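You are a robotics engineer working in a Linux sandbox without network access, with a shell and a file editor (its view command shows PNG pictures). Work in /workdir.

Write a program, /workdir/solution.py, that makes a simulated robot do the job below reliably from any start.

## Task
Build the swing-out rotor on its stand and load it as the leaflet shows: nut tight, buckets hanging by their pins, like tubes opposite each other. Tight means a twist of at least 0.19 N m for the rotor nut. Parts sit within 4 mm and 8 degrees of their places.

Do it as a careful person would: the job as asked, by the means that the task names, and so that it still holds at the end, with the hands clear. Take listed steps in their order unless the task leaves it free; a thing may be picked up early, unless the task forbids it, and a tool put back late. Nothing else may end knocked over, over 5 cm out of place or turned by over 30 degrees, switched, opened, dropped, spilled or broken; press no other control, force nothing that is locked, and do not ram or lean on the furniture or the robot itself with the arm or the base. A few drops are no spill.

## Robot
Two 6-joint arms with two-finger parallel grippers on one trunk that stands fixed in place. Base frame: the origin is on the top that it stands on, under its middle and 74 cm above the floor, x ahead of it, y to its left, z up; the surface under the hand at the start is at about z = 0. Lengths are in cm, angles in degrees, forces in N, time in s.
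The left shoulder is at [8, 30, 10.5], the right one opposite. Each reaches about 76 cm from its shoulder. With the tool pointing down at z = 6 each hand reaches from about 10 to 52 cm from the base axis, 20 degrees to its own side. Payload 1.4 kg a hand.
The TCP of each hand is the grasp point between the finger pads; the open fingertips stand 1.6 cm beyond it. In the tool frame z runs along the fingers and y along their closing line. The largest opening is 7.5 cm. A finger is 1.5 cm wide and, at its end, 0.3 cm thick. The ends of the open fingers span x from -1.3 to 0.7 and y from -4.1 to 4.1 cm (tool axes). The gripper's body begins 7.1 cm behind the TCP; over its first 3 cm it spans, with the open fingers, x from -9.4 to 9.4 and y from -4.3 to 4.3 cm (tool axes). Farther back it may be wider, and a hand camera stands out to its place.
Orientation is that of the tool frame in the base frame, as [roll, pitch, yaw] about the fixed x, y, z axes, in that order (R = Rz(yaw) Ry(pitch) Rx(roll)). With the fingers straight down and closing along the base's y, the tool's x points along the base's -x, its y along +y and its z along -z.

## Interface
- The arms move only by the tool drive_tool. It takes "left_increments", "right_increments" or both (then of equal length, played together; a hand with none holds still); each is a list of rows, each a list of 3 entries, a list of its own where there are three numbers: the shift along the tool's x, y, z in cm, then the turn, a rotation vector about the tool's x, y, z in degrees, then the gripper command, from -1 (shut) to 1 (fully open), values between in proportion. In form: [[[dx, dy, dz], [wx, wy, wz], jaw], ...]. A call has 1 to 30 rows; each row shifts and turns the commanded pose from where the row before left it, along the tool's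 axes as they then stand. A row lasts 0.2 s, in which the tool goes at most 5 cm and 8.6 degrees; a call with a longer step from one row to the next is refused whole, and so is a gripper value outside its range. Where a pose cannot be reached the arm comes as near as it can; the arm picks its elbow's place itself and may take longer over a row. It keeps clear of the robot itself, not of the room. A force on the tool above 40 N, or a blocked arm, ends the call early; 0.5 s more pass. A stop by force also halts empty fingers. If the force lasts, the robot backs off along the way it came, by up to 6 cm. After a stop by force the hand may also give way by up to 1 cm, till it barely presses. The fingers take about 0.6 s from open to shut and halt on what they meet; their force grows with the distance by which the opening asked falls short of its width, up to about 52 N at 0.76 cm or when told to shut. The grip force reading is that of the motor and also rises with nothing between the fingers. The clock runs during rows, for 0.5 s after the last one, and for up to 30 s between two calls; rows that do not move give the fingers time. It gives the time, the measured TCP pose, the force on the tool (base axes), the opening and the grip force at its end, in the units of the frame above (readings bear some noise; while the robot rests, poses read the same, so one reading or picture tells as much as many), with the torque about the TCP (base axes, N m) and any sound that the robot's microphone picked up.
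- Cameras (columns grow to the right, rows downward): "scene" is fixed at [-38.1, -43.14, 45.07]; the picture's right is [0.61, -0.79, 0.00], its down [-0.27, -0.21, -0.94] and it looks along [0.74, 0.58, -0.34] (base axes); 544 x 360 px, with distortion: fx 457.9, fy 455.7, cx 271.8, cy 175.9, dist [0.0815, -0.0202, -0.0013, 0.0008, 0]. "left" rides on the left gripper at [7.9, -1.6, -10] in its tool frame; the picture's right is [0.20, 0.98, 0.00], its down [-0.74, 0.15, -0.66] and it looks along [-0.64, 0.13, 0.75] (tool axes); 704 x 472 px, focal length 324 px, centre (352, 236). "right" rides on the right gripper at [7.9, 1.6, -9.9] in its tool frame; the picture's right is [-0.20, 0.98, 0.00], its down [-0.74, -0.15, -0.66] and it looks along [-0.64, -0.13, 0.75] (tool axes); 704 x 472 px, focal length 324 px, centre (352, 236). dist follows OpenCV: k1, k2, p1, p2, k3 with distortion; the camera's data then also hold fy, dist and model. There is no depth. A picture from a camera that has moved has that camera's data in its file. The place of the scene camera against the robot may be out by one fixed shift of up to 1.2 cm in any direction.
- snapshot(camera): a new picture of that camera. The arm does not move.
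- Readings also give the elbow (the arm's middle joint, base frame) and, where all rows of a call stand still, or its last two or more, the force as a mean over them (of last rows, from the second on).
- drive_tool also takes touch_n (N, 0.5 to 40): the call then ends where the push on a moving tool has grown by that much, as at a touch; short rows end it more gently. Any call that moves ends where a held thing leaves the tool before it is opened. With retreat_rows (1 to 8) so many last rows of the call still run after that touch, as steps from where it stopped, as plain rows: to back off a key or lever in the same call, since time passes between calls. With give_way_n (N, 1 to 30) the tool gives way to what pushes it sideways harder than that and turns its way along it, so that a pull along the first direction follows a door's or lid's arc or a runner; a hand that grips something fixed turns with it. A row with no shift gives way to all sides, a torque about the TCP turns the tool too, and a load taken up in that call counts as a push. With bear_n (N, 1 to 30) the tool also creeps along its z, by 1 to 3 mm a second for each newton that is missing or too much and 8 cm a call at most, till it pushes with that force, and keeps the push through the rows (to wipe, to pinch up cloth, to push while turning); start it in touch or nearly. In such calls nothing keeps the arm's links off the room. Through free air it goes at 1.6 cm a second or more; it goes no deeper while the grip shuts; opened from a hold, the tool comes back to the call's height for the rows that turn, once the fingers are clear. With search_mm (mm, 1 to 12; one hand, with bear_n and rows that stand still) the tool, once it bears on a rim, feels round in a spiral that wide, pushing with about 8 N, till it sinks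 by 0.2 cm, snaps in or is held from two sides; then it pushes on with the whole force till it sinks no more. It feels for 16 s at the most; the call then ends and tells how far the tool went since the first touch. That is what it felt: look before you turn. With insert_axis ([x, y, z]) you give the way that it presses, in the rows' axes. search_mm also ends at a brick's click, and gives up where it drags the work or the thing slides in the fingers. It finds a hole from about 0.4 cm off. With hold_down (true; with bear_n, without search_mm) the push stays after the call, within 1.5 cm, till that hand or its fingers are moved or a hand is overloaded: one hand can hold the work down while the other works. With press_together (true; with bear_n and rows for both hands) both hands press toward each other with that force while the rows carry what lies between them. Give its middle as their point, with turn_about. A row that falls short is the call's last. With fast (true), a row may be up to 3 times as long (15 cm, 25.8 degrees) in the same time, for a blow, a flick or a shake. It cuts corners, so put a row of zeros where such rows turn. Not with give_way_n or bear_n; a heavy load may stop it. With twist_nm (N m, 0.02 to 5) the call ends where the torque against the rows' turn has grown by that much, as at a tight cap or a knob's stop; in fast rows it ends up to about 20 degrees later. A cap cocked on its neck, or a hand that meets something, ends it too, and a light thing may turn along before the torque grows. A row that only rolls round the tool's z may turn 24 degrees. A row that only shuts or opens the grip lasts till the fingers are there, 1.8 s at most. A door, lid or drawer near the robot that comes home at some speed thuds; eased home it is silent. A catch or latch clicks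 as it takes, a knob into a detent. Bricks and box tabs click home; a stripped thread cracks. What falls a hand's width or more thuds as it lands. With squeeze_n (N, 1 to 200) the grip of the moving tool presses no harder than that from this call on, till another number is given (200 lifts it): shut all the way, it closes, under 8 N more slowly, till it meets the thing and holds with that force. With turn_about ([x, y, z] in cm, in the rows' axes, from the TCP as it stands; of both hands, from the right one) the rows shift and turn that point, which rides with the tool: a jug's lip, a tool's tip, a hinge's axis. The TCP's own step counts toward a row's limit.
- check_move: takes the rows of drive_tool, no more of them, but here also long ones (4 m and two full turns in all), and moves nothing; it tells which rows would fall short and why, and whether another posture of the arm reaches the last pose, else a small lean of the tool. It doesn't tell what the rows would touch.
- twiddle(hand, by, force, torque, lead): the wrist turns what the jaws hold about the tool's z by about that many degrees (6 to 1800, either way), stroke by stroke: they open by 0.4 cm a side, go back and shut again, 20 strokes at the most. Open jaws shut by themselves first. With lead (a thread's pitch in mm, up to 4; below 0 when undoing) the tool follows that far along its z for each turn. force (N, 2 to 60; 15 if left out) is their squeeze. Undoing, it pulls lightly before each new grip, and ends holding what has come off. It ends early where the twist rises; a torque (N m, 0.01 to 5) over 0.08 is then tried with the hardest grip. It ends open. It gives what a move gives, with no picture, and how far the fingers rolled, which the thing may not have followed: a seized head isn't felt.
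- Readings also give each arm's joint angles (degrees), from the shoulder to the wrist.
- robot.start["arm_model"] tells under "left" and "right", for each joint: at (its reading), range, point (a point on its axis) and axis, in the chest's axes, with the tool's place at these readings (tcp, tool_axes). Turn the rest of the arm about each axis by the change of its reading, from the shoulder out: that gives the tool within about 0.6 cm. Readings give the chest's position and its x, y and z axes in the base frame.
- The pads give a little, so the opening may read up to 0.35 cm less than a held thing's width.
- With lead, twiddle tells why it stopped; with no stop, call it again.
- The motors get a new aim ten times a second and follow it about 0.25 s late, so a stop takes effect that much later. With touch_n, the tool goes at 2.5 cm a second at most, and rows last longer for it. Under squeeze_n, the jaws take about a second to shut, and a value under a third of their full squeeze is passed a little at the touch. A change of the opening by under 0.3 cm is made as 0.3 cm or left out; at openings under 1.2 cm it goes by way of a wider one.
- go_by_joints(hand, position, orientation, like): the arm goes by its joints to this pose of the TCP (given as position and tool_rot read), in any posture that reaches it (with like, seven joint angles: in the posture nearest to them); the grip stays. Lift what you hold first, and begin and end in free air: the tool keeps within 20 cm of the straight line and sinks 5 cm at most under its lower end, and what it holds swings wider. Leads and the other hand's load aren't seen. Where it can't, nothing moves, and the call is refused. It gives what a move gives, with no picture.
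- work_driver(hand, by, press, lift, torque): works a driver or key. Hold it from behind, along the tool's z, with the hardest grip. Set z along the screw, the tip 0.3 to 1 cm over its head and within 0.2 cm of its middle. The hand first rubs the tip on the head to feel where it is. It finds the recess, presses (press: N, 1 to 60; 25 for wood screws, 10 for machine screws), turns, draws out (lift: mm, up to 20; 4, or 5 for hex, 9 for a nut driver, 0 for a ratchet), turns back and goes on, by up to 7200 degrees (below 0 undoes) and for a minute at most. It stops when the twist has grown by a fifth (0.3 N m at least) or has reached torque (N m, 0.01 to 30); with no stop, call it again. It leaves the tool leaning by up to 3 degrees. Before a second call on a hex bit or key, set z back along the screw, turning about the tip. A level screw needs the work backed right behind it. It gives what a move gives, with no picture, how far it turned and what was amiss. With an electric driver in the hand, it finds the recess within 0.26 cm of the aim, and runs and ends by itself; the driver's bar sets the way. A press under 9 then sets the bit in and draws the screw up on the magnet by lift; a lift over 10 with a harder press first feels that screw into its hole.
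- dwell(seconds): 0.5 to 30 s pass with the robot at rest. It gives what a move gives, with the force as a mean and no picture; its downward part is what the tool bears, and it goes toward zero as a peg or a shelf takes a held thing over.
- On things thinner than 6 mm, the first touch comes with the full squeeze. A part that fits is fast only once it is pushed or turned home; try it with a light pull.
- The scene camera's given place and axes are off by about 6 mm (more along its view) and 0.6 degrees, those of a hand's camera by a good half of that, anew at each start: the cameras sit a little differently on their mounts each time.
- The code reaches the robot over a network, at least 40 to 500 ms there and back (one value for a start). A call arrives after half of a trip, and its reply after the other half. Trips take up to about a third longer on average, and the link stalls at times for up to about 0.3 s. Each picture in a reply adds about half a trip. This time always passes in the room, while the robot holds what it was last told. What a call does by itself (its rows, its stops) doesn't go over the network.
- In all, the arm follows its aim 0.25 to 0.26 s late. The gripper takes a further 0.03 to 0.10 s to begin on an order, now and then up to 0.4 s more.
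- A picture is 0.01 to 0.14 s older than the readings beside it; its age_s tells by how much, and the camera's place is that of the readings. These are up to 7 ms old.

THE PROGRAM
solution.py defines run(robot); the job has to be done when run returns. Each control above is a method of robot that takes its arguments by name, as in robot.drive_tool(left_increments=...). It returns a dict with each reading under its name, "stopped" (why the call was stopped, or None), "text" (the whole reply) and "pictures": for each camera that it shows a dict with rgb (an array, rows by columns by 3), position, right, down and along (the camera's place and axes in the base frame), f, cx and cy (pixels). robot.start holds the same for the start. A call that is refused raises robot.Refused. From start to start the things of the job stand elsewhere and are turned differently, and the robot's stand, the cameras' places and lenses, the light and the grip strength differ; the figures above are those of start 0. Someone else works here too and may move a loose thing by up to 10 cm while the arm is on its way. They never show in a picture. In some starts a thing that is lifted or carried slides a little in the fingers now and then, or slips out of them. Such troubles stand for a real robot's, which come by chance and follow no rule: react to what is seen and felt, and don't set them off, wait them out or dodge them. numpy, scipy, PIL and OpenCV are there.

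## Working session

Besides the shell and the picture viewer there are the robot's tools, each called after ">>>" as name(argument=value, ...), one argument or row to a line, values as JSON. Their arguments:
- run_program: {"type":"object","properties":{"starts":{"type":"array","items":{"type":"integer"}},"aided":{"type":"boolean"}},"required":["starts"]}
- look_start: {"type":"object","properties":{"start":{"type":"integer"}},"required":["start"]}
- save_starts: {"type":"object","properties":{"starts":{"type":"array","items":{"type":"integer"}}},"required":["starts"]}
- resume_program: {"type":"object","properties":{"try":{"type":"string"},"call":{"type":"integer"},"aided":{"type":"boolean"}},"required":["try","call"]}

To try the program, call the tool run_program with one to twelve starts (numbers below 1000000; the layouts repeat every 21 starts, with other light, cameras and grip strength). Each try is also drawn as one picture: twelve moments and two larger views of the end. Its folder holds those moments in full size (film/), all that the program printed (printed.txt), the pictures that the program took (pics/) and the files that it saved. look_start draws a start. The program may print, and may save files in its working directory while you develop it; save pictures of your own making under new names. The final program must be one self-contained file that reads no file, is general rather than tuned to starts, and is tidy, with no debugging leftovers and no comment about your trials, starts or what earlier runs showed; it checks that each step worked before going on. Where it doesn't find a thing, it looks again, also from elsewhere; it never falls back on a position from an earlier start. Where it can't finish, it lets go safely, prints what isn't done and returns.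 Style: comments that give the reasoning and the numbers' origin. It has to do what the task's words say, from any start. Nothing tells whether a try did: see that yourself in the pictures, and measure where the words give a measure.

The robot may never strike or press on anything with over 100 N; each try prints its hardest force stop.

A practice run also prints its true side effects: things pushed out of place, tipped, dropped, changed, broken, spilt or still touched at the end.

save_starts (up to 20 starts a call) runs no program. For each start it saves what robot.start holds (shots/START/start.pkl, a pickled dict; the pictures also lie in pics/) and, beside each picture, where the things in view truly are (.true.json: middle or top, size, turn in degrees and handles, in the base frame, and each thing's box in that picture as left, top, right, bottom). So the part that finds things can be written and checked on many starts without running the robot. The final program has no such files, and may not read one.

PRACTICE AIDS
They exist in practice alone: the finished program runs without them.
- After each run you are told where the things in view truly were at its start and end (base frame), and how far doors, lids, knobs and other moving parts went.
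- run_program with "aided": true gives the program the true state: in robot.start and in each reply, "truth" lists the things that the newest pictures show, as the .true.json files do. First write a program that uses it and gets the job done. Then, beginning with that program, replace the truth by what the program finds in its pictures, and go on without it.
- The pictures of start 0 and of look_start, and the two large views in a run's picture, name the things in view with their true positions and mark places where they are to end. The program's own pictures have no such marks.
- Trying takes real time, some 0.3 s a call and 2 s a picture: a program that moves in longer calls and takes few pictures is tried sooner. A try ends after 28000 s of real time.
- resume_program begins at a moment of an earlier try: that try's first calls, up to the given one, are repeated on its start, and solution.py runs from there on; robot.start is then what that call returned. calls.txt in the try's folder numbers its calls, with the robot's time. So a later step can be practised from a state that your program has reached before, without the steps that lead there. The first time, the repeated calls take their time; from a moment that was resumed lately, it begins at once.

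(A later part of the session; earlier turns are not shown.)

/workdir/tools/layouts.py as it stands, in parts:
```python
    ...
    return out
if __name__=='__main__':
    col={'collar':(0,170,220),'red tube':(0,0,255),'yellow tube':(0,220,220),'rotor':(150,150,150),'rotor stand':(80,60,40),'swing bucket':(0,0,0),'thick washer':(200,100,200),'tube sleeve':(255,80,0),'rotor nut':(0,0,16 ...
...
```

View /workdir/pics/layouts.png

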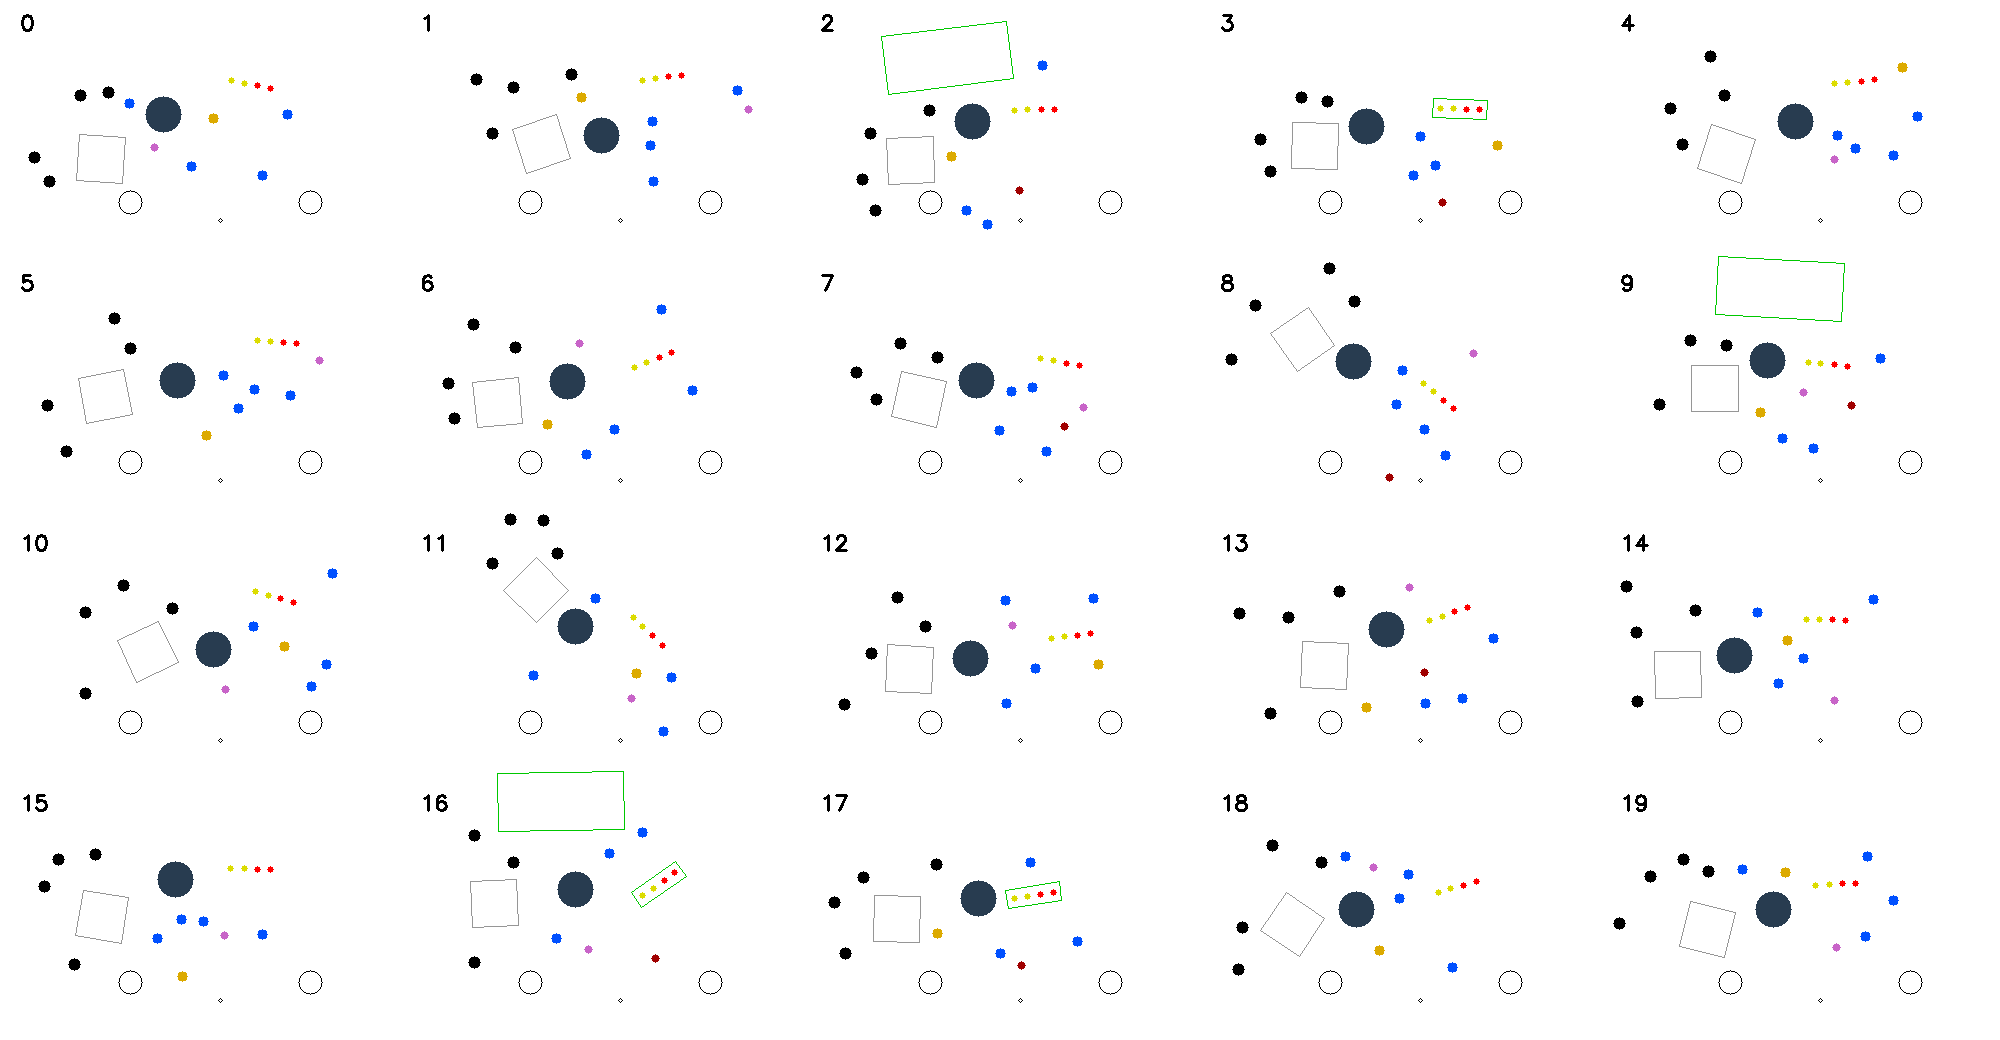

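```bash
cd /workdir; mkdir -p src; cat > src/kin0.py <<'E'
import numpy as np, math, pickle
from scipy.spatial.transform import Rotation as Rot
def rv(v): return Rot.from_rotvec(v).as_matrix()
def rpy(a): return Rot.from_euler('xyz',a,degrees=True).as_matrix()
def torpy(R): return Rot.from_matrix(R).as_euler('xyz',degrees=True)
def logR(R): return Rot.from_matrix(R).as_rotvec()
def tool(yaw,pitch=0,lean=0):
    return rpy([0,0,yaw])@rpy([0,-pitch,0])@rpy([lean,0,0])@np.diag([-1.,1,-1])
class Kin:
    def __init__(s,start,side):
        m=start['arm_model'][side]; k=[0,1,3,4,5,6]; c=np.array([0,0,10.5])
        s.at=np.array(m['at'])[k]; s.rng=np.array(m['range'])[k]
        s.pt=np.array(m['point'])[k]+c; s.ax=np.array(m['axis'])[k]; s.ax/=np.linalg.norm(s.ax,axis=1)[:,None]
        s.tcp=np.array(m['tcp'])+c; s.R0=Rot.from_matrix(np.array(m['tool_axes']).T).as_matrix()
    def fk(s,q,full=False):
        R=np.eye(3);t=np.zeros(3);P=[];A=[]
        for i in range(6):
            P.append(R@s.pt[i]+t);A.append(R@s.ax[i])
            Ri=rv(s.ax[i]*math.radians(q[i]-s.at[i])); t=t+R@(s.pt[i]-Ri@s.pt[i]); R=R@Ri
        if full: return R@s.tcp+t,R@s.R0,np.array(P),np.array(A)
        return R@s.tcp+t,R@s.R0
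    def ik(s,p,R,q0=None):
        q=np.array(s.at if q0 is None else q0,float)
        for it in range(60):
            pp,RR,P,A=s.fk(q,True)
            e=np.r_[p-pp,20*logR(R@RR.T)]
            if np.linalg.norm(e)<0.01: return q
            J=np.vstack([np.cross(A,pp-P).T,20*A.T])
            dq=np.degrees(np.linalg.solve(J.T@J+0.5*np.eye(6),J.T@e)); dq*=min(1,25/abs(dq).max())
            q=np.clip(q+dq,s.rng[:,0],s.rng[:,1])
        return None
E
cat > src/mot0.py <<'E'
class Arm:
    def __init__(s,robot,side,log):
        s.r=robot;s.side=side;s.k=Kin(robot.start,side);s.log=log;s.last=robot.start
        s.p=np.array(robot.start[side+'_position']);s.R=rpy(robot.start[side+'_tool_rot']);s.jaw=1.0
    def meas(s): return np.array(s.last[s.side+'_position']),rpy(s.last[s.side+'_tool_rot'])
    def go(s,p,R=None,jaw=None,v=3.0,w=7.0,hold=2,**kw):
        if R is None:R=s.R
        if jaw is not None:s.jaw=jaw
        p=np.array(p,float);d=p-s.p;a=logR(s.R.T@R)
        n=max(1,int(math.ceil(max(np.linalg.norm(d)/v,np.degrees(np.linalg.norm(a))/w))))
        rows=[];Rc=s.R
        for i in range(n):
            rows.append([(Rc.T@d/n).tolist(),np.degrees(a/n).tolist(),s.jaw]);Rc=Rc@rv(a/n)
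        rows+=[[[0,0,0],[0,0,0],s.jaw]]*hold
        for i in range(0,len(rows),30):
            s.last=s.r.drive_tool(**{s.side+'_increments':rows[i:i+30]},**kw)
            if s.last['stopped']:print('STOP',s.last['stopped'])
        s.p=p;s.R=R
        mp,mR=s.meas();q=np.array(s.last[s.side+'_joint angles'])[[0,1,3,4,5,6]];fp,fR=s.k.fk(q)
        print(s.side,'t',s.last['time_s'],'cmd',p.round(2),'err',(mp-p).round(2),np.degrees(logR(mR@R.T)).round(1),'fk',(fp-mp).round(2),'q',q,'F',s.last[s.side+'_contact_force'],list(s.last.get('pictures',{})))
        return s.last
    def snap(s,cam=None):
        r=s.r.snapshot(camera=cam or s.side); s.log.append(r); return r
E
cat > /tmp/main.py <<'E'
def run(robot):
    import os
    print(os.getcwd(), os.listdir('.'), os.path.exists('/workdir/src'), [a for a in dir(robot) if a[0]!='_'])
    log=[]
    L=Arm(robot,'left',log);Rt=Arm(robot,'right',log)
    r=L.go([36,29.5,22],tool(0,15)); print(r['text'])
    L.go(L.p);L.go(L.p)
    r=L.snap(); print(r['text'], r.keys())
    L.go([34,22,27],tool(0,45));L.snap()
    L.go([42,26,30],tool(0,55));L.snap()
    L.go([42,14,30],tool(0,55));L.snap()
    L.go([42,4,30],tool(0,55));L.snap()
    L.go([44,4,24],tool(0,35));L.snap()
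    L.go([44,14,24],tool(0,35));L.snap()
    L.go([44,26,24],tool(0,35));L.snap()
    print(robot.check_move(left_increments=[[[0,0,-30],[0,0,0],1]])['text'])
    L.snap('scene')
    pickle.dump(log,open('log.pkl','wb'))
E
cat src/kin0.py src/mot0.py /tmp/main.py > solution.py
python3 - <<'E'
exec(open('/workdir/src/kin0.py').read())
d=pickle.load(open('/workdir/shots/0/start.pkl','rb'))
k=Kin(d,'left')
for pitch in (-20,-10,0,10,20,30,40,50,60):
    print('pitch',pitch)
    out=[]
    for r in range(5,76,5):
        zs=[z for z in np.arange(1,45,1.0) if k.ik(np.array([6+r,30,z]),tool(0,pitch)) is not None]
        out.append(f'{r}:{zs[0]:.0f}-{zs[-1]:.0f}' if zs else f'{r}:-')
    print('  ',' '.join(out))
E
```

```text
pitch -20
   5:1-10 10:1-11 15:1-12 20:1-11 25:1-10 30:1-7 35:1-2 40:- 45:- 50:- 55:- 60:- 65:- 70:- 75:-
pitch -10
   5:1-10 10:1-13 15:1-14 20:1-14 25:1-14 30:1-12 35:1-9 40:1-4 45:- 50:- 55:- 60:- 65:- 70:- 75:-
pitch 0
   5:1-11 10:1-14 15:1-16 20:1-17 25:1-17 30:1-16 35:1-14 40:1-11 45:1-5 50:- 55:- 60:- 65:- 70:- 75:-
pitch 10
   5:1-12 10:1-16 15:1-19 20:1-21 25:1-21 30:1-21 35:1-19 40:1-17 45:1-12 50:1-4 55:- 60:- 65:- 70:- 75:-
pitch 20
   5:1-13 10:1-19 15:1-22 20:1-25 25:1-25 30:1-25 35:1-25 40:1-22 45:1-19 50:1-13 55:1-2 60:- 65:- 70:- 75:-
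pitch 30
   5:3-15 10:1-22 15:1-26 20:1-29 25:1-30 30:1-30 35:1-30 40:1-28 45:1-25 50:1-20 55:1-13 60:1-1 65:- 70:- 75:-
pitch 40
   5:9-18 10:2-26 15:1-31 20:1-33 25:1-35 30:1-35 35:1-34 40:1-33 45:1-30 50:1-26 55:1-20 60:1-12 65:- 70:- 75:-
pitch 50
   5:14-23 10:10-31 15:1-35 20:1-38 25:1-39 30:1-40 35:1-39 40:1-38 45:1-35 50:1-31 55:1-27 60:1-21 65:1-12 70:- 75:-
pitch 60
   5:19-30 10:16-37 15:10-41 20:4-43 25:2-44 30:1-44 35:1-44 40:1-42 45:1-40 50:1-37 55:1-33 60:1-28 65:1-21 70:1-9 75:-
```

>>> run_program(
  starts=[9],
  aided=true,
)

```text
start 9: the program ran to its end; ended at 20 s after 20 calls; force stops 0; side effects: none; picture: runs/003_start9/film.png
truly, at the start (base frame, cm): rotor stand middle [39.9, 17.5, 6.3], turned -77.0 degrees; collar middle [22.6, 19.7, 0.6], turned 104.0 degrees; rotor middle [30.5, 35.0, 1.3], turned -90.0 degrees; thick washer middle [29.3, 5.5, 0.4], turned -5.0 degrees; tube sleeve middle [10.4, 2.3, 4.3], turned 121.0 degrees; yellow tube middle [39.3, 4.0, 6.6], turned -96.0 degrees; swing bucket middle [25.2, 53.6, 4.0], turned -63.0 degrees; red tube middle [37.9, -9.1, 6.6], turned -96.0 degrees; swing bucket middle [46.6, 43.1, 4.0], turned -81.0 degrees; tube sleeve middle [14.0, 12.6, 4.3], turned 169.0 degrees; yellow tube middle [38.8, -0.3, 6.6], turned -96.0 degrees; swing bucket middle [44.8, 31.3, 4.0], turned 2.0 degrees; tube sleeve middle [40.5, -20.3, 4.3], turned 80.0 degrees; red tube middle [38.4, -4.7, 6.6], turned -96.0 degrees; rotor nut middle [24.7, -10.6, 0.9], turned -55.0 degrees; leaflet middle [63.6, 13.4, 13.3], turned -93.0 degrees
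truly, at the end (base frame, cm): rotor stand middle [39.9, 17.5, 6.3], turned -77.0 degrees; collar middle [22.6, 19.7, 0.6], turned 104.0 degrees; rotor middle [30.5, 35.0, 1.3], turned -90.0 degrees; thick washer middle [29.3, 5.5, 0.4], turned -5.0 degrees; tube sleeve middle [10.4, 2.3, 4.3], turned 121.0 degrees; yellow tube middle [39.3, 4.0, 6.6], turned -96.0 degrees; swing bucket middle [25.2, 53.6, 4.0], turned -63.0 degrees; red tube middle [37.9, -9.1, 6.6], turned -96.0 degrees; swing bucket middle [46.6, 43.1, 4.0], turned -81.0 degrees; tube sleeve middle [14.0, 12.6, 4.3], turned 169.0 degrees; yellow tube middle [38.8, -0.3, 6.6], turned -96.0 degrees; swing bucket middle [44.8, 31.3, 4.0], turned 2.0 degrees; tube sleeve middle [40.5, -20.3, 4.3], turned 80.0 degrees; red tube middle [38.4, -4.7, 6.6], turned -96.0 degrees; rotor nut middle [24.7, -10.6, 0.9], turned -55.0 degrees; leaflet middle [63.6, 13.4, 13.3], turned -93.0 degrees
 q [ 0.9  6.6 75.6 83.8 89.9  0.7] F [-1.7, 0.5, -2.5] []
time_s: 1.8
left_position: [36.04, 29.46, 21.66]
left_tool_rot: [-179.7, 14.1, 179.8]
left_contact_force: [-1.7, 0.5, -2.5]
left_mean force: [0.46, 0.77, -0.86]
left_ft_torque: [0.0, -0.09, -0.04]
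left_finger_gap: 7.51
left_grip_force: 0.1
left_joint angles: [0.9, 6.6, 0.0, 75.6, 83.8, 89.9, 0.7]
left_elbow: [11.01, 29.91, 36.7]
right_position: [39.66, -29.56, 11.88]
right_tool_rot: [179.6, -2.0, -179.4]
right_contact_force: [0.6, 0.3, -0.8]
right_mean force: [0.25, 0.24, -0.09]
right_ft_torque: [0.02, 0.0, -0.04]
right_finger_gap: 7.51
right_grip_force: 0.2
right_joint angles: [0.6, 26.4, 0.0, 73.8, 81.8, 89.6, 0.0]
right_elbow: [19.7, -29.9, 34.21]
left joints allow a turn about the tool's z of: [120.0, -120.0]
chest position: [0.02, -0.0, 10.49]
chest axes: [[1.0, 0.0, 0.0], [0.0, 1.0, 0.0], [0.0, 0.0, 1.0]]
left t 3.1 cmd [36.  29.5 22. ] err [ 0.04 -0.04 -0.35] [-0.3  0.9 -0.3] fk [-0.01 -0.02 -0.03] q [ 0.9  6.6 75.6 83.8 89.9  0.7] F [0.1, 0.7, -0.4] []
left t 4.3 cmd [36.  29.5 22. ] err [ 0.04 -0.04 -0.35] [-0.3  0.9 -0.3] fk [-0.01 -0.02 -0.03] q [ 0.9  6.6 75.6 83.8 89.9  0.7] F [0.7, 1.4, -1.0] []
taken dict_keys(['stopped', 'text', 'taken', 'truth', 'pictures'])
left t 6.6 cmd [34. 22. 27.] err [-0.06 -0.01 -0.01] [ 0.   0.7 -0.4] fk [ 0.01 -0.01 -0.02] q [ 22.2 -18.1  93.9  62.  105.   15.9] F [0.9, 0.2, 1.1] []
left t 8.7 cmd [42. 26. 30.] err [-0.46 -0.02 -0.62] [-0.1  1.1  0.4] fk [-0.03  0.   -0.01] q [  9.4 -12.5  90.8  48.2  97.9   5.9] F [-1.7, -1.0, -2.0] []
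left t 10.8 cmd [42. 14. 30.] err [-0.11  0.15 -0.13] [-0.1  0.1 -0.3] fk [-0.01  0.04  0.  ] q [ 32.4  -2.3  80.5  51.5 115.8  20. ] F [-0.9, 2.3, -3.0] []
left t 12.9 cmd [42.  4. 30.] err [-0.07  0.26  0.08] [-0.3  0.2 -0.2] fk [0.03 0.03 0.05] q [ 45.8  14.3  59.9  60.8 125.6  30.6] F [-2.7, 4.8, -5.7] []
left t 14.8 cmd [44.  4. 24.] err [-0.03  0.04  0.36] [ 0.2 -0.8 -0.3] fk [ 0.01 -0.01 -0.01] q [ 39.2  34.3  34.2  82.3 111.6  33.2] F [-3.2, 2.1, -3.0] []
left t 16.9 cmd [44. 14. 24.] err [-0.05 -0.11 -0.36] [0.6 0.6 0.5] fk [-0.03  0.    0.03] q [ 26.9  15.9  63.7  69.3 105.5  22.9] F [2.3, -1.3, 1.8] []
left t 19.0 cmd [44. 26. 24.] err [ 0.06 -0.07 -0.28] [0.3 0.7 0.6] fk [-0.01  0.01  0.01] q [ 7.4  6.6 75.4 64.  94.7  6.4] F [3.9, -1.5, 3.7] []
left hand would fall short: row 1 (row 1: joint 4 at its end (1 is at the shoulder); short by 19.1 cm and 0.0 degrees; no clear posture reaches the last pose from here)
```

```bash
cd /workdir; ls runs/003_start9 runs/003_start9/*/; head -5 runs/003_start9/printed.txt; cat runs/003_start9/calls.txt | cut -c1-200 | head; python3 -c "
import cv2,glob,numpy as np
fs=sorted(glob.glob('runs/003_start9/pics/*left.png'));print(fs)
ims=[cv2.imread(f)[::-1,::-1] for f in fs]
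M=np.vstack([np.hstack(ims[1:3]),np.hstack(ims[3:5]),np.hstack(ims[6:8])])
cv2.imwrite('pics/a.png',M)"
```

```text
runs/003_start9:
calls.txt
film
film.png
log.pkl
pics
printed.txt
solution.py

runs/003_start9/film/:
00_0s.png
01_0s.png
02_7s.png
03_7s.png
04_13s.png
05_13s.png
06_19s.png
07_19s.png
08_19s.png
09_19s.png
10_20s.png
11_20s.png

runs/003_start9/pics/:
000_left.json
000_left.png
000_right.json
000_right.png
000_scene.json
000_scene.png
004_left.json
004_left.png
007_left.json
007_left.png
009_left.json
009_left.png
011_left.json
011_left.png
014_left.json
014_left.png
016_left.json
016_left.png
018_left.json
018_left.png
021_left.json
021_left.png
023_scene.json
023_scene.png
/workdir/runs/003_start9 ['.link', 'solution.py', 'printed.txt', 'pics'] True ['Refused', 'start']
left t 1.8 cmd [36.  29.5 22. ] err [ 0.04 -0.04 -0.34] [-0.3  0.9 -0.3] fk [-0.01 -0.02 -0.04] q [ 0.9  6.6 75.6 83.8 89.9  0.7] F [-1.7, 0.5, -2.5] []
time_s: 1.8
left_position: [36.04, 29.46, 21.66]
left_tool_rot: [-179.7, 14.1, 179.8]
1 1.8 s drive_tool
2 3.1 s drive_tool
3 4.3 s drive_tool
4 4.5 s snapshot
5 6.6 s drive_tool
6 6.8 s snapshot
7 8.7 s drive_tool
8 8.9 s snapshot
9 10.8 s drive_tool
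10 11.0 s snapshot
['runs/003_start9/pics/000_left.png', 'runs/003_start9/pics/004_left.png', 'runs/003_start9/pics/007_left.png', 'runs/003_start9/pics/009_left.png', 'runs/003_start9/pics/011_left.png', 'runs/003_start9/pics/014_left.png', 'runs/003_start9/pics/016_left.png', 'runs/003_start9/pics/018_left.png', 'runs/003_start9/pics/021_left.png']
```

View /workdir/pics/a.png

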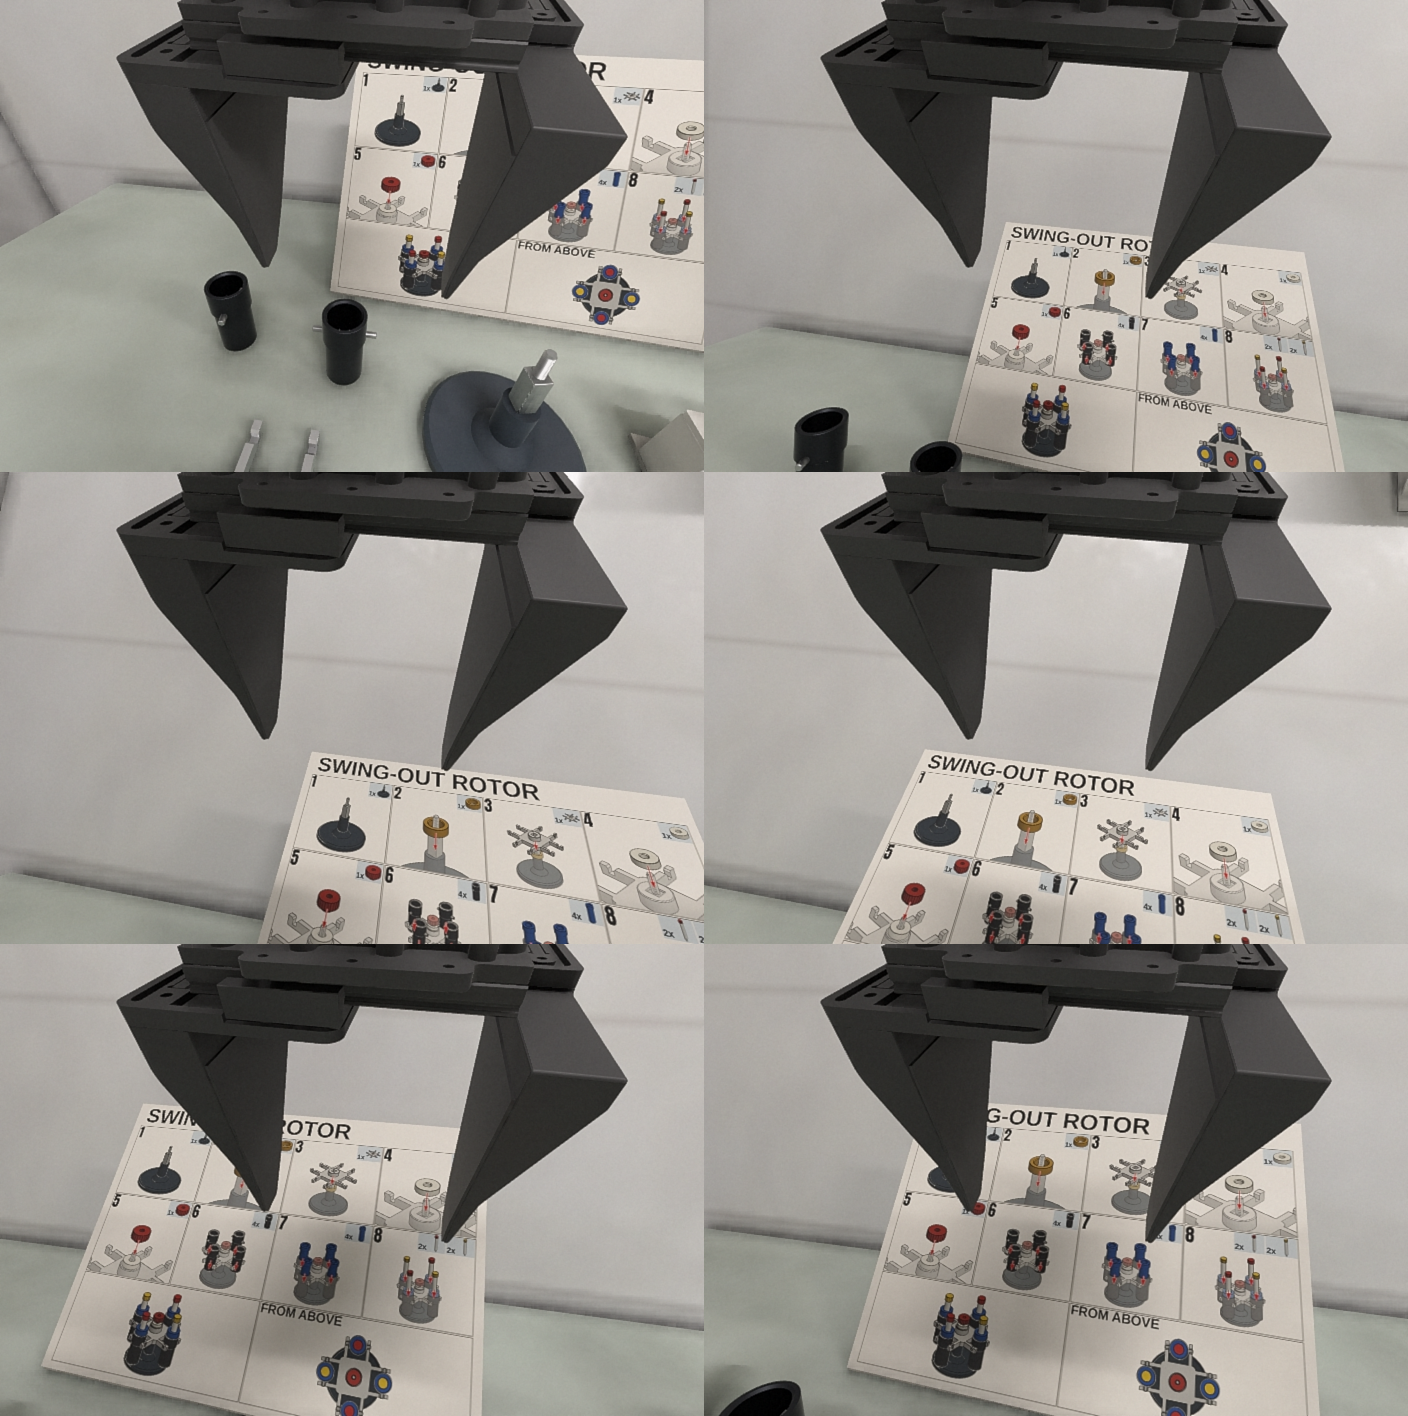

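```bash
cd /workdir; cat > /tmp/main.py <<'E'
def run(robot):
    log=[]
    L=Arm(robot,'left',log);Rt=Arm(robot,'right',log)
    def shot(A,p,R,jaw=None):
        r=A.go(p,R,jaw); s=A.snap(); s['read']={k:v for k,v in r.items() if k!='pictures'}; s['cam']=A.side
    L.go([36,29.5,16],tool(0,10))
    # rotor
    shot(L,[33,35,14],tool(0,0))
    shot(L,[33,35,7],tool(0,0))
    shot(L,[33,35,7],tool(40,0))
    shot(L,[31,35,7],tool(0,25))
    L.go([34,33,15],tool(0,10))
    # bucket
    shot(L,[44.8,31.3,12],tool(0,20))
    shot(L,[44.8,31.3,11],tool(0,40))
    shot(L,[45.5,43,11],tool(10,35))
    L.go([40,30,18],tool(0,20))
    # stand
    shot(L,[41,17.5,16],tool(-20,15))
    shot(L,[41,17.5,16],tool(20,15))
    shot(L,[40,17.5,15],tool(-20,40))
    L.go([33,19,16],tool(-20,40))
    shot(L,[34,19.5,10],tool(-20,40))
    L.go([33,19,16],tool(-20,20))
    # collar
    shot(L,[23,19.7,12],tool(-30,0))
    shot(L,[23,19.7,4],tool(-30,0))
    shot(L,[23,19.7,4],tool(-30,0),-1)
    shot(L,[23,19.7,4],tool(-30,0),0)
    L.go([23,19.7,15],tool(-30,0),1)
    shot(L,[29.3,5.5,15],tool(-40,0))
    shot(L,[29.3,5.5,4],tool(-40,0))
    L.go([29.3,5.5,15],tool(-40,0))
    shot(L,[14.5,11,12],tool(-60,0))
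    L.go([25,30,16],tool(0,0))
    # right
    Rt.go([34,-25,16],tool(0,10))
    shot(Rt,[25,-10.6,15],tool(40,0))
    shot(Rt,[25,-10.6,4.5],tool(40,0))
    Rt.go([25,-10.6,16],tool(40,0))
    shot(Rt,[39,-5,17],tool(20,15))
    shot(Rt,[38.4,-5,16],tool(0,35))
    shot(Rt,[32,-5,12],tool(0,35))
    Rt.go([32,-10,17],tool(0,20))
    shot(Rt,[40.5,-20.3,12],tool(0,20))
    shot(Rt,[38,-20.3,11],tool(0,40))
    # each hand seen by the other one
    L.go([30,22,20],tool(0,20))
    shot(Rt,[26,2,22],tool(80,55))
    L.go([30,22,20],tool(-60,30))
    shot(Rt,[26,2,22],tool(80,55))
    pickle.dump(log,open('log.pkl','wb'))
E
cat src/kin0.py src/mot0.py /tmp/main.py > solution.py
```

```text
(no output)
```

>>> run_program(
  starts=[9],
  aided=true,
)

```text
start 9: the program ran to its end; ended at 85 s after 67 calls; force stops 0; side effects: none; picture: runs/004_start9/film.png
truly, at the start (base frame, cm): rotor stand middle [39.9, 17.5, 6.3], turned -77.0 degrees; collar middle [22.6, 19.7, 0.6], turned 104.0 degrees; rotor middle [30.5, 35.0, 1.3], turned -90.0 degrees; thick washer middle [29.3, 5.5, 0.4], turned -5.0 degrees; tube sleeve middle [10.4, 2.3, 4.3], turned 121.0 degrees; yellow tube middle [39.3, 4.0, 6.6], turned -96.0 degrees; swing bucket middle [25.2, 53.6, 4.0], turned -63.0 degrees; red tube middle [37.9, -9.1, 6.6], turned -96.0 degrees; swing bucket middle [46.6, 43.1, 4.0], turned -81.0 degrees; tube sleeve middle [14.0, 12.6, 4.3], turned 169.0 degrees; yellow tube middle [38.8, -0.3, 6.6], turned -96.0 degrees; swing bucket middle [44.8, 31.3, 4.0], turned 2.0 degrees; tube sleeve middle [40.5, -20.3, 4.3], turned 80.0 degrees; red tube middle [38.4, -4.7, 6.6], turned -96.0 degrees; rotor nut middle [24.7, -10.6, 0.9],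 turned -55.0 degrees; leaflet middle [63.6, 13.4, 13.3], turned -93.0 degrees
truly, at the end (base frame, cm): rotor stand middle [39.9, 17.5, 6.3], turned -77.0 degrees; collar middle [22.6, 19.7, 0.6], turned 104.0 degrees; rotor middle [30.5, 35.0, 1.3], turned -90.0 degrees; thick washer middle [29.3, 5.5, 0.4], turned -5.0 degrees; swing bucket middle [12.3, 42.4, 4.0], turned 40.0 degrees; tube sleeve middle [10.4, 2.3, 4.3], turned 121.0 degrees; yellow tube middle [39.6, 4.0, 6.6], turned -97.0 degrees; swing bucket middle [25.2, 53.6, 4.0], turned -63.0 degrees; red tube middle [38.1, -9.1, 6.6], turned -97.0 degrees; swing bucket middle [46.6, 43.1, 4.0], turned -81.0 degrees; tube sleeve middle [14.0, 12.6, 4.3], turned 169.0 degrees; yellow tube middle [39.1, -0.4, 6.6], turned -97.0 degrees; swing bucket middle [44.8, 31.3, 4.0], turned 2.0 degrees; tube sleeve middle [40.5, -20.3, 4.3], turned 80.0 degrees; red tube middle [38.6, -4.8, 6.6], turned -97.0 degrees; rotor nut middle [24.7, -10.6, 0.9], turned -55.0 degrees
d [14.5 11.  12. ] err [ 0.27  0.11 -0.09] [ 0.7 -0.2  0.1] fk [0.   0.01 0.  ] q [ 64.5  -3.9 109.8  74.6  90.5   4.6] F [1.8, -2.8, 1.8] []
left t 54.6 cmd [25. 30. 16.] err [-0.22 -0.04 -0.15] [0.4 0.1 0.2] fk [-0.02 -0.02 -0.01] q [  0.4  -8.3 104.7  83.7  90.4   0.5] F [-2.1, -0.6, -1.9] []
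right t 56.3 cmd [ 34. -25.  16.] err [ 0.32  0.07 -0.03] [0.6 0.5 0.1] fk [-0.01  0.02 -0.  ] q [ 9.3  4.6 91.  74.9 90.9  9.2] F [3.1, -0.3, 1.3] []
right t 58.5 cmd [ 25.  -10.6  15. ] err [ 0.17 -0.16 -0.08] [ 0.  -0.4 -1. ] fk [-0.03 -0.03 -0.02] q [44.4  9.4 88.9 81.5 90.3  5.4] F [-1.6, -2.7, -1.5] []
right t 60.6 cmd [ 25.  -10.6   4.5] err [0.09 0.02 0.26] [ 0.2 -0.5 -0.8] fk [-0.04 -0.01 -0.03] q [ 44.8  11.7 109.5  58.4  90.3   5.6] F [0.7, -0.1, 0.9] []
right t 62.7 cmd [ 25.  -10.6  16. ] err [ 0.14 -0.03 -0.47] [-0.7  0.3 -0.7] fk [ 0.   -0.03  0.  ] q [44.6 10.6 86.2 83.9 90.3  5.4] F [-0.1, -0.8, -1.9] []
right t 65.0 cmd [39. -5. 17.] err [-0.43  0.03  0.29] [0.1 0.3 1.1] fk [-0.02  0.02 -0.  ] q [37.5 30.8 53.3 81.7 94.  16. ] F [-4.7, -3.9, -1.7] []
right t 67.2 cmd [38.4 -5.  16. ] err [ 0.11 -0.09 -0.34] [-0.5  0.7  0.4] fk [-0.03  0.02 -0.01] q [ 43.1  13.7  84.7  55.3 112.8  37.2] F [2.6, 2.0, 1.8] []
right t 69.1 cmd [32. -5. 12.] err [-0.04 -0.18 -0.07] [-0.5  0.6  0.3] fk [-0.02 -0.    0.01] q [ 51.    4.4 103.6  48.9 116.2  45.1] F [0.8, 1.4, 1.1] []
right t 71.0 cmd [ 32. -10.  17.] err [-0.26 -0.02  0.13] [-0.  -0.2 -0.3] fk [-0.04  0.02 -0.02] q [ 39.7   5.5  87.8  71.  102.8  38.2] F [-3.1, -1.4, -1.9] []
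right t 73.1 cmd [ 40.5 -20.3  12. ] err [-0.02  0.08  0.71] [-0.1 -0.5 -0.4] fk [-0.05  0.03 -0.04] q [16.7  9.8 93.4 57.2 95.9 16. ] F [0.2, 0.7, -0.3] []
right t 74.9 cmd [ 38.  -20.3  11. ] err [ 0.18 -0.07  0.08] [-0.1  0.6  0.2] fk [0.01 0.04 0.03] q [ 21.1 -10.  122.6  29.9 103.1  16.3] F [3.0, 0.7, 1.1] []
left t 77.0 cmd [30. 22. 20.] err [-0.56  0.16 -0.36] [ 0.4  1.5 -0.4] fk [-0.03 -0.01  0.03] q [ 19.6 -10.2  96.9  75.8  96.3  18.2] F [0.4, 0.5, -2.3] []
right t 80.5 cmd [26.  2. 22.] err [ 0.15 -0.2   0.05] [-0.2 -0.1 -0.8] fk [-0.01 -0.02  0.01] q [ 49.2 -11.1 106.9  33.3  65.9 -18.5] F [-1.4, -2.0, -1.7] []
left t 83.5 cmd [30. 22. 20.] err [ 0.17 -0.09  0.15] [ 0.2 -0.5  0.6] fk [-0.01 -0.    0.  ] q [ 11.1 -14.6 100.9  72.2  68.3 -44.3] F [1.2, -0.7, -0.1] []
right t 84.8 cmd [26.  2. 22.] err [ 0.15 -0.2   0.05] [-0.2 -0.1 -0.8] fk [-0.01 -0.02  0.01] q [ 49.2 -11.1 106.9  33.3  65.9 -18.5] F [-1.6, -2.0, -2.3] []
```

```bash
cd /workdir; cat > tools/mont.py <<'E'
import pickle,sys,cv2,numpy as np
def mont(ims,out,cols=2,scale=1,labels=None):
    ims=[np.ascontiguousarray(i) for i in ims]
    if scale!=1: ims=[cv2.resize(i,None,fx=scale,fy=scale,interpolation=cv2.INTER_AREA if scale<1 else cv2.INTER_CUBIC) for i in ims]
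    h=max(i.shape[0] for i in ims);w=max(i.shape[1] for i in ims)
    M=np.zeros((h*((len(ims)+cols-1)//cols),w*cols,3),np.uint8)
    for k,i in enumerate(ims):
        y,x=k//cols*h,k%cols*w
        M[y:y+i.shape[0],x:x+i.shape[1]]=i[...,::-1] if i.ndim==3 else i[...,None]
        if labels is not None: cv2.putText(M,str(labels[k]),(x+4,y+16),0,0.55,(0,255,255),1,cv2.LINE_AA)
    cv2.imwrite(out,M)
if __name__=='__main__':
    log=pickle.load(open(sys.argv[1],'rb')); idx=[int(a) for a in sys.argv[2].split(',')]
    mont([list(log[i]['pictures'].values())[0]['rgb'][::-1,::-1] for i in idx],'/workdir/pics/a.png',labels=idx)
E
python3 tools/mont.py runs/004_start9/log.pkl 1,2,3,4,5,6; cp pics/a.png pics/b.png; python3 tools/mont.py runs/004_start9/log.pkl 7,8,9,10,12,13
```

```text
(no output)
```

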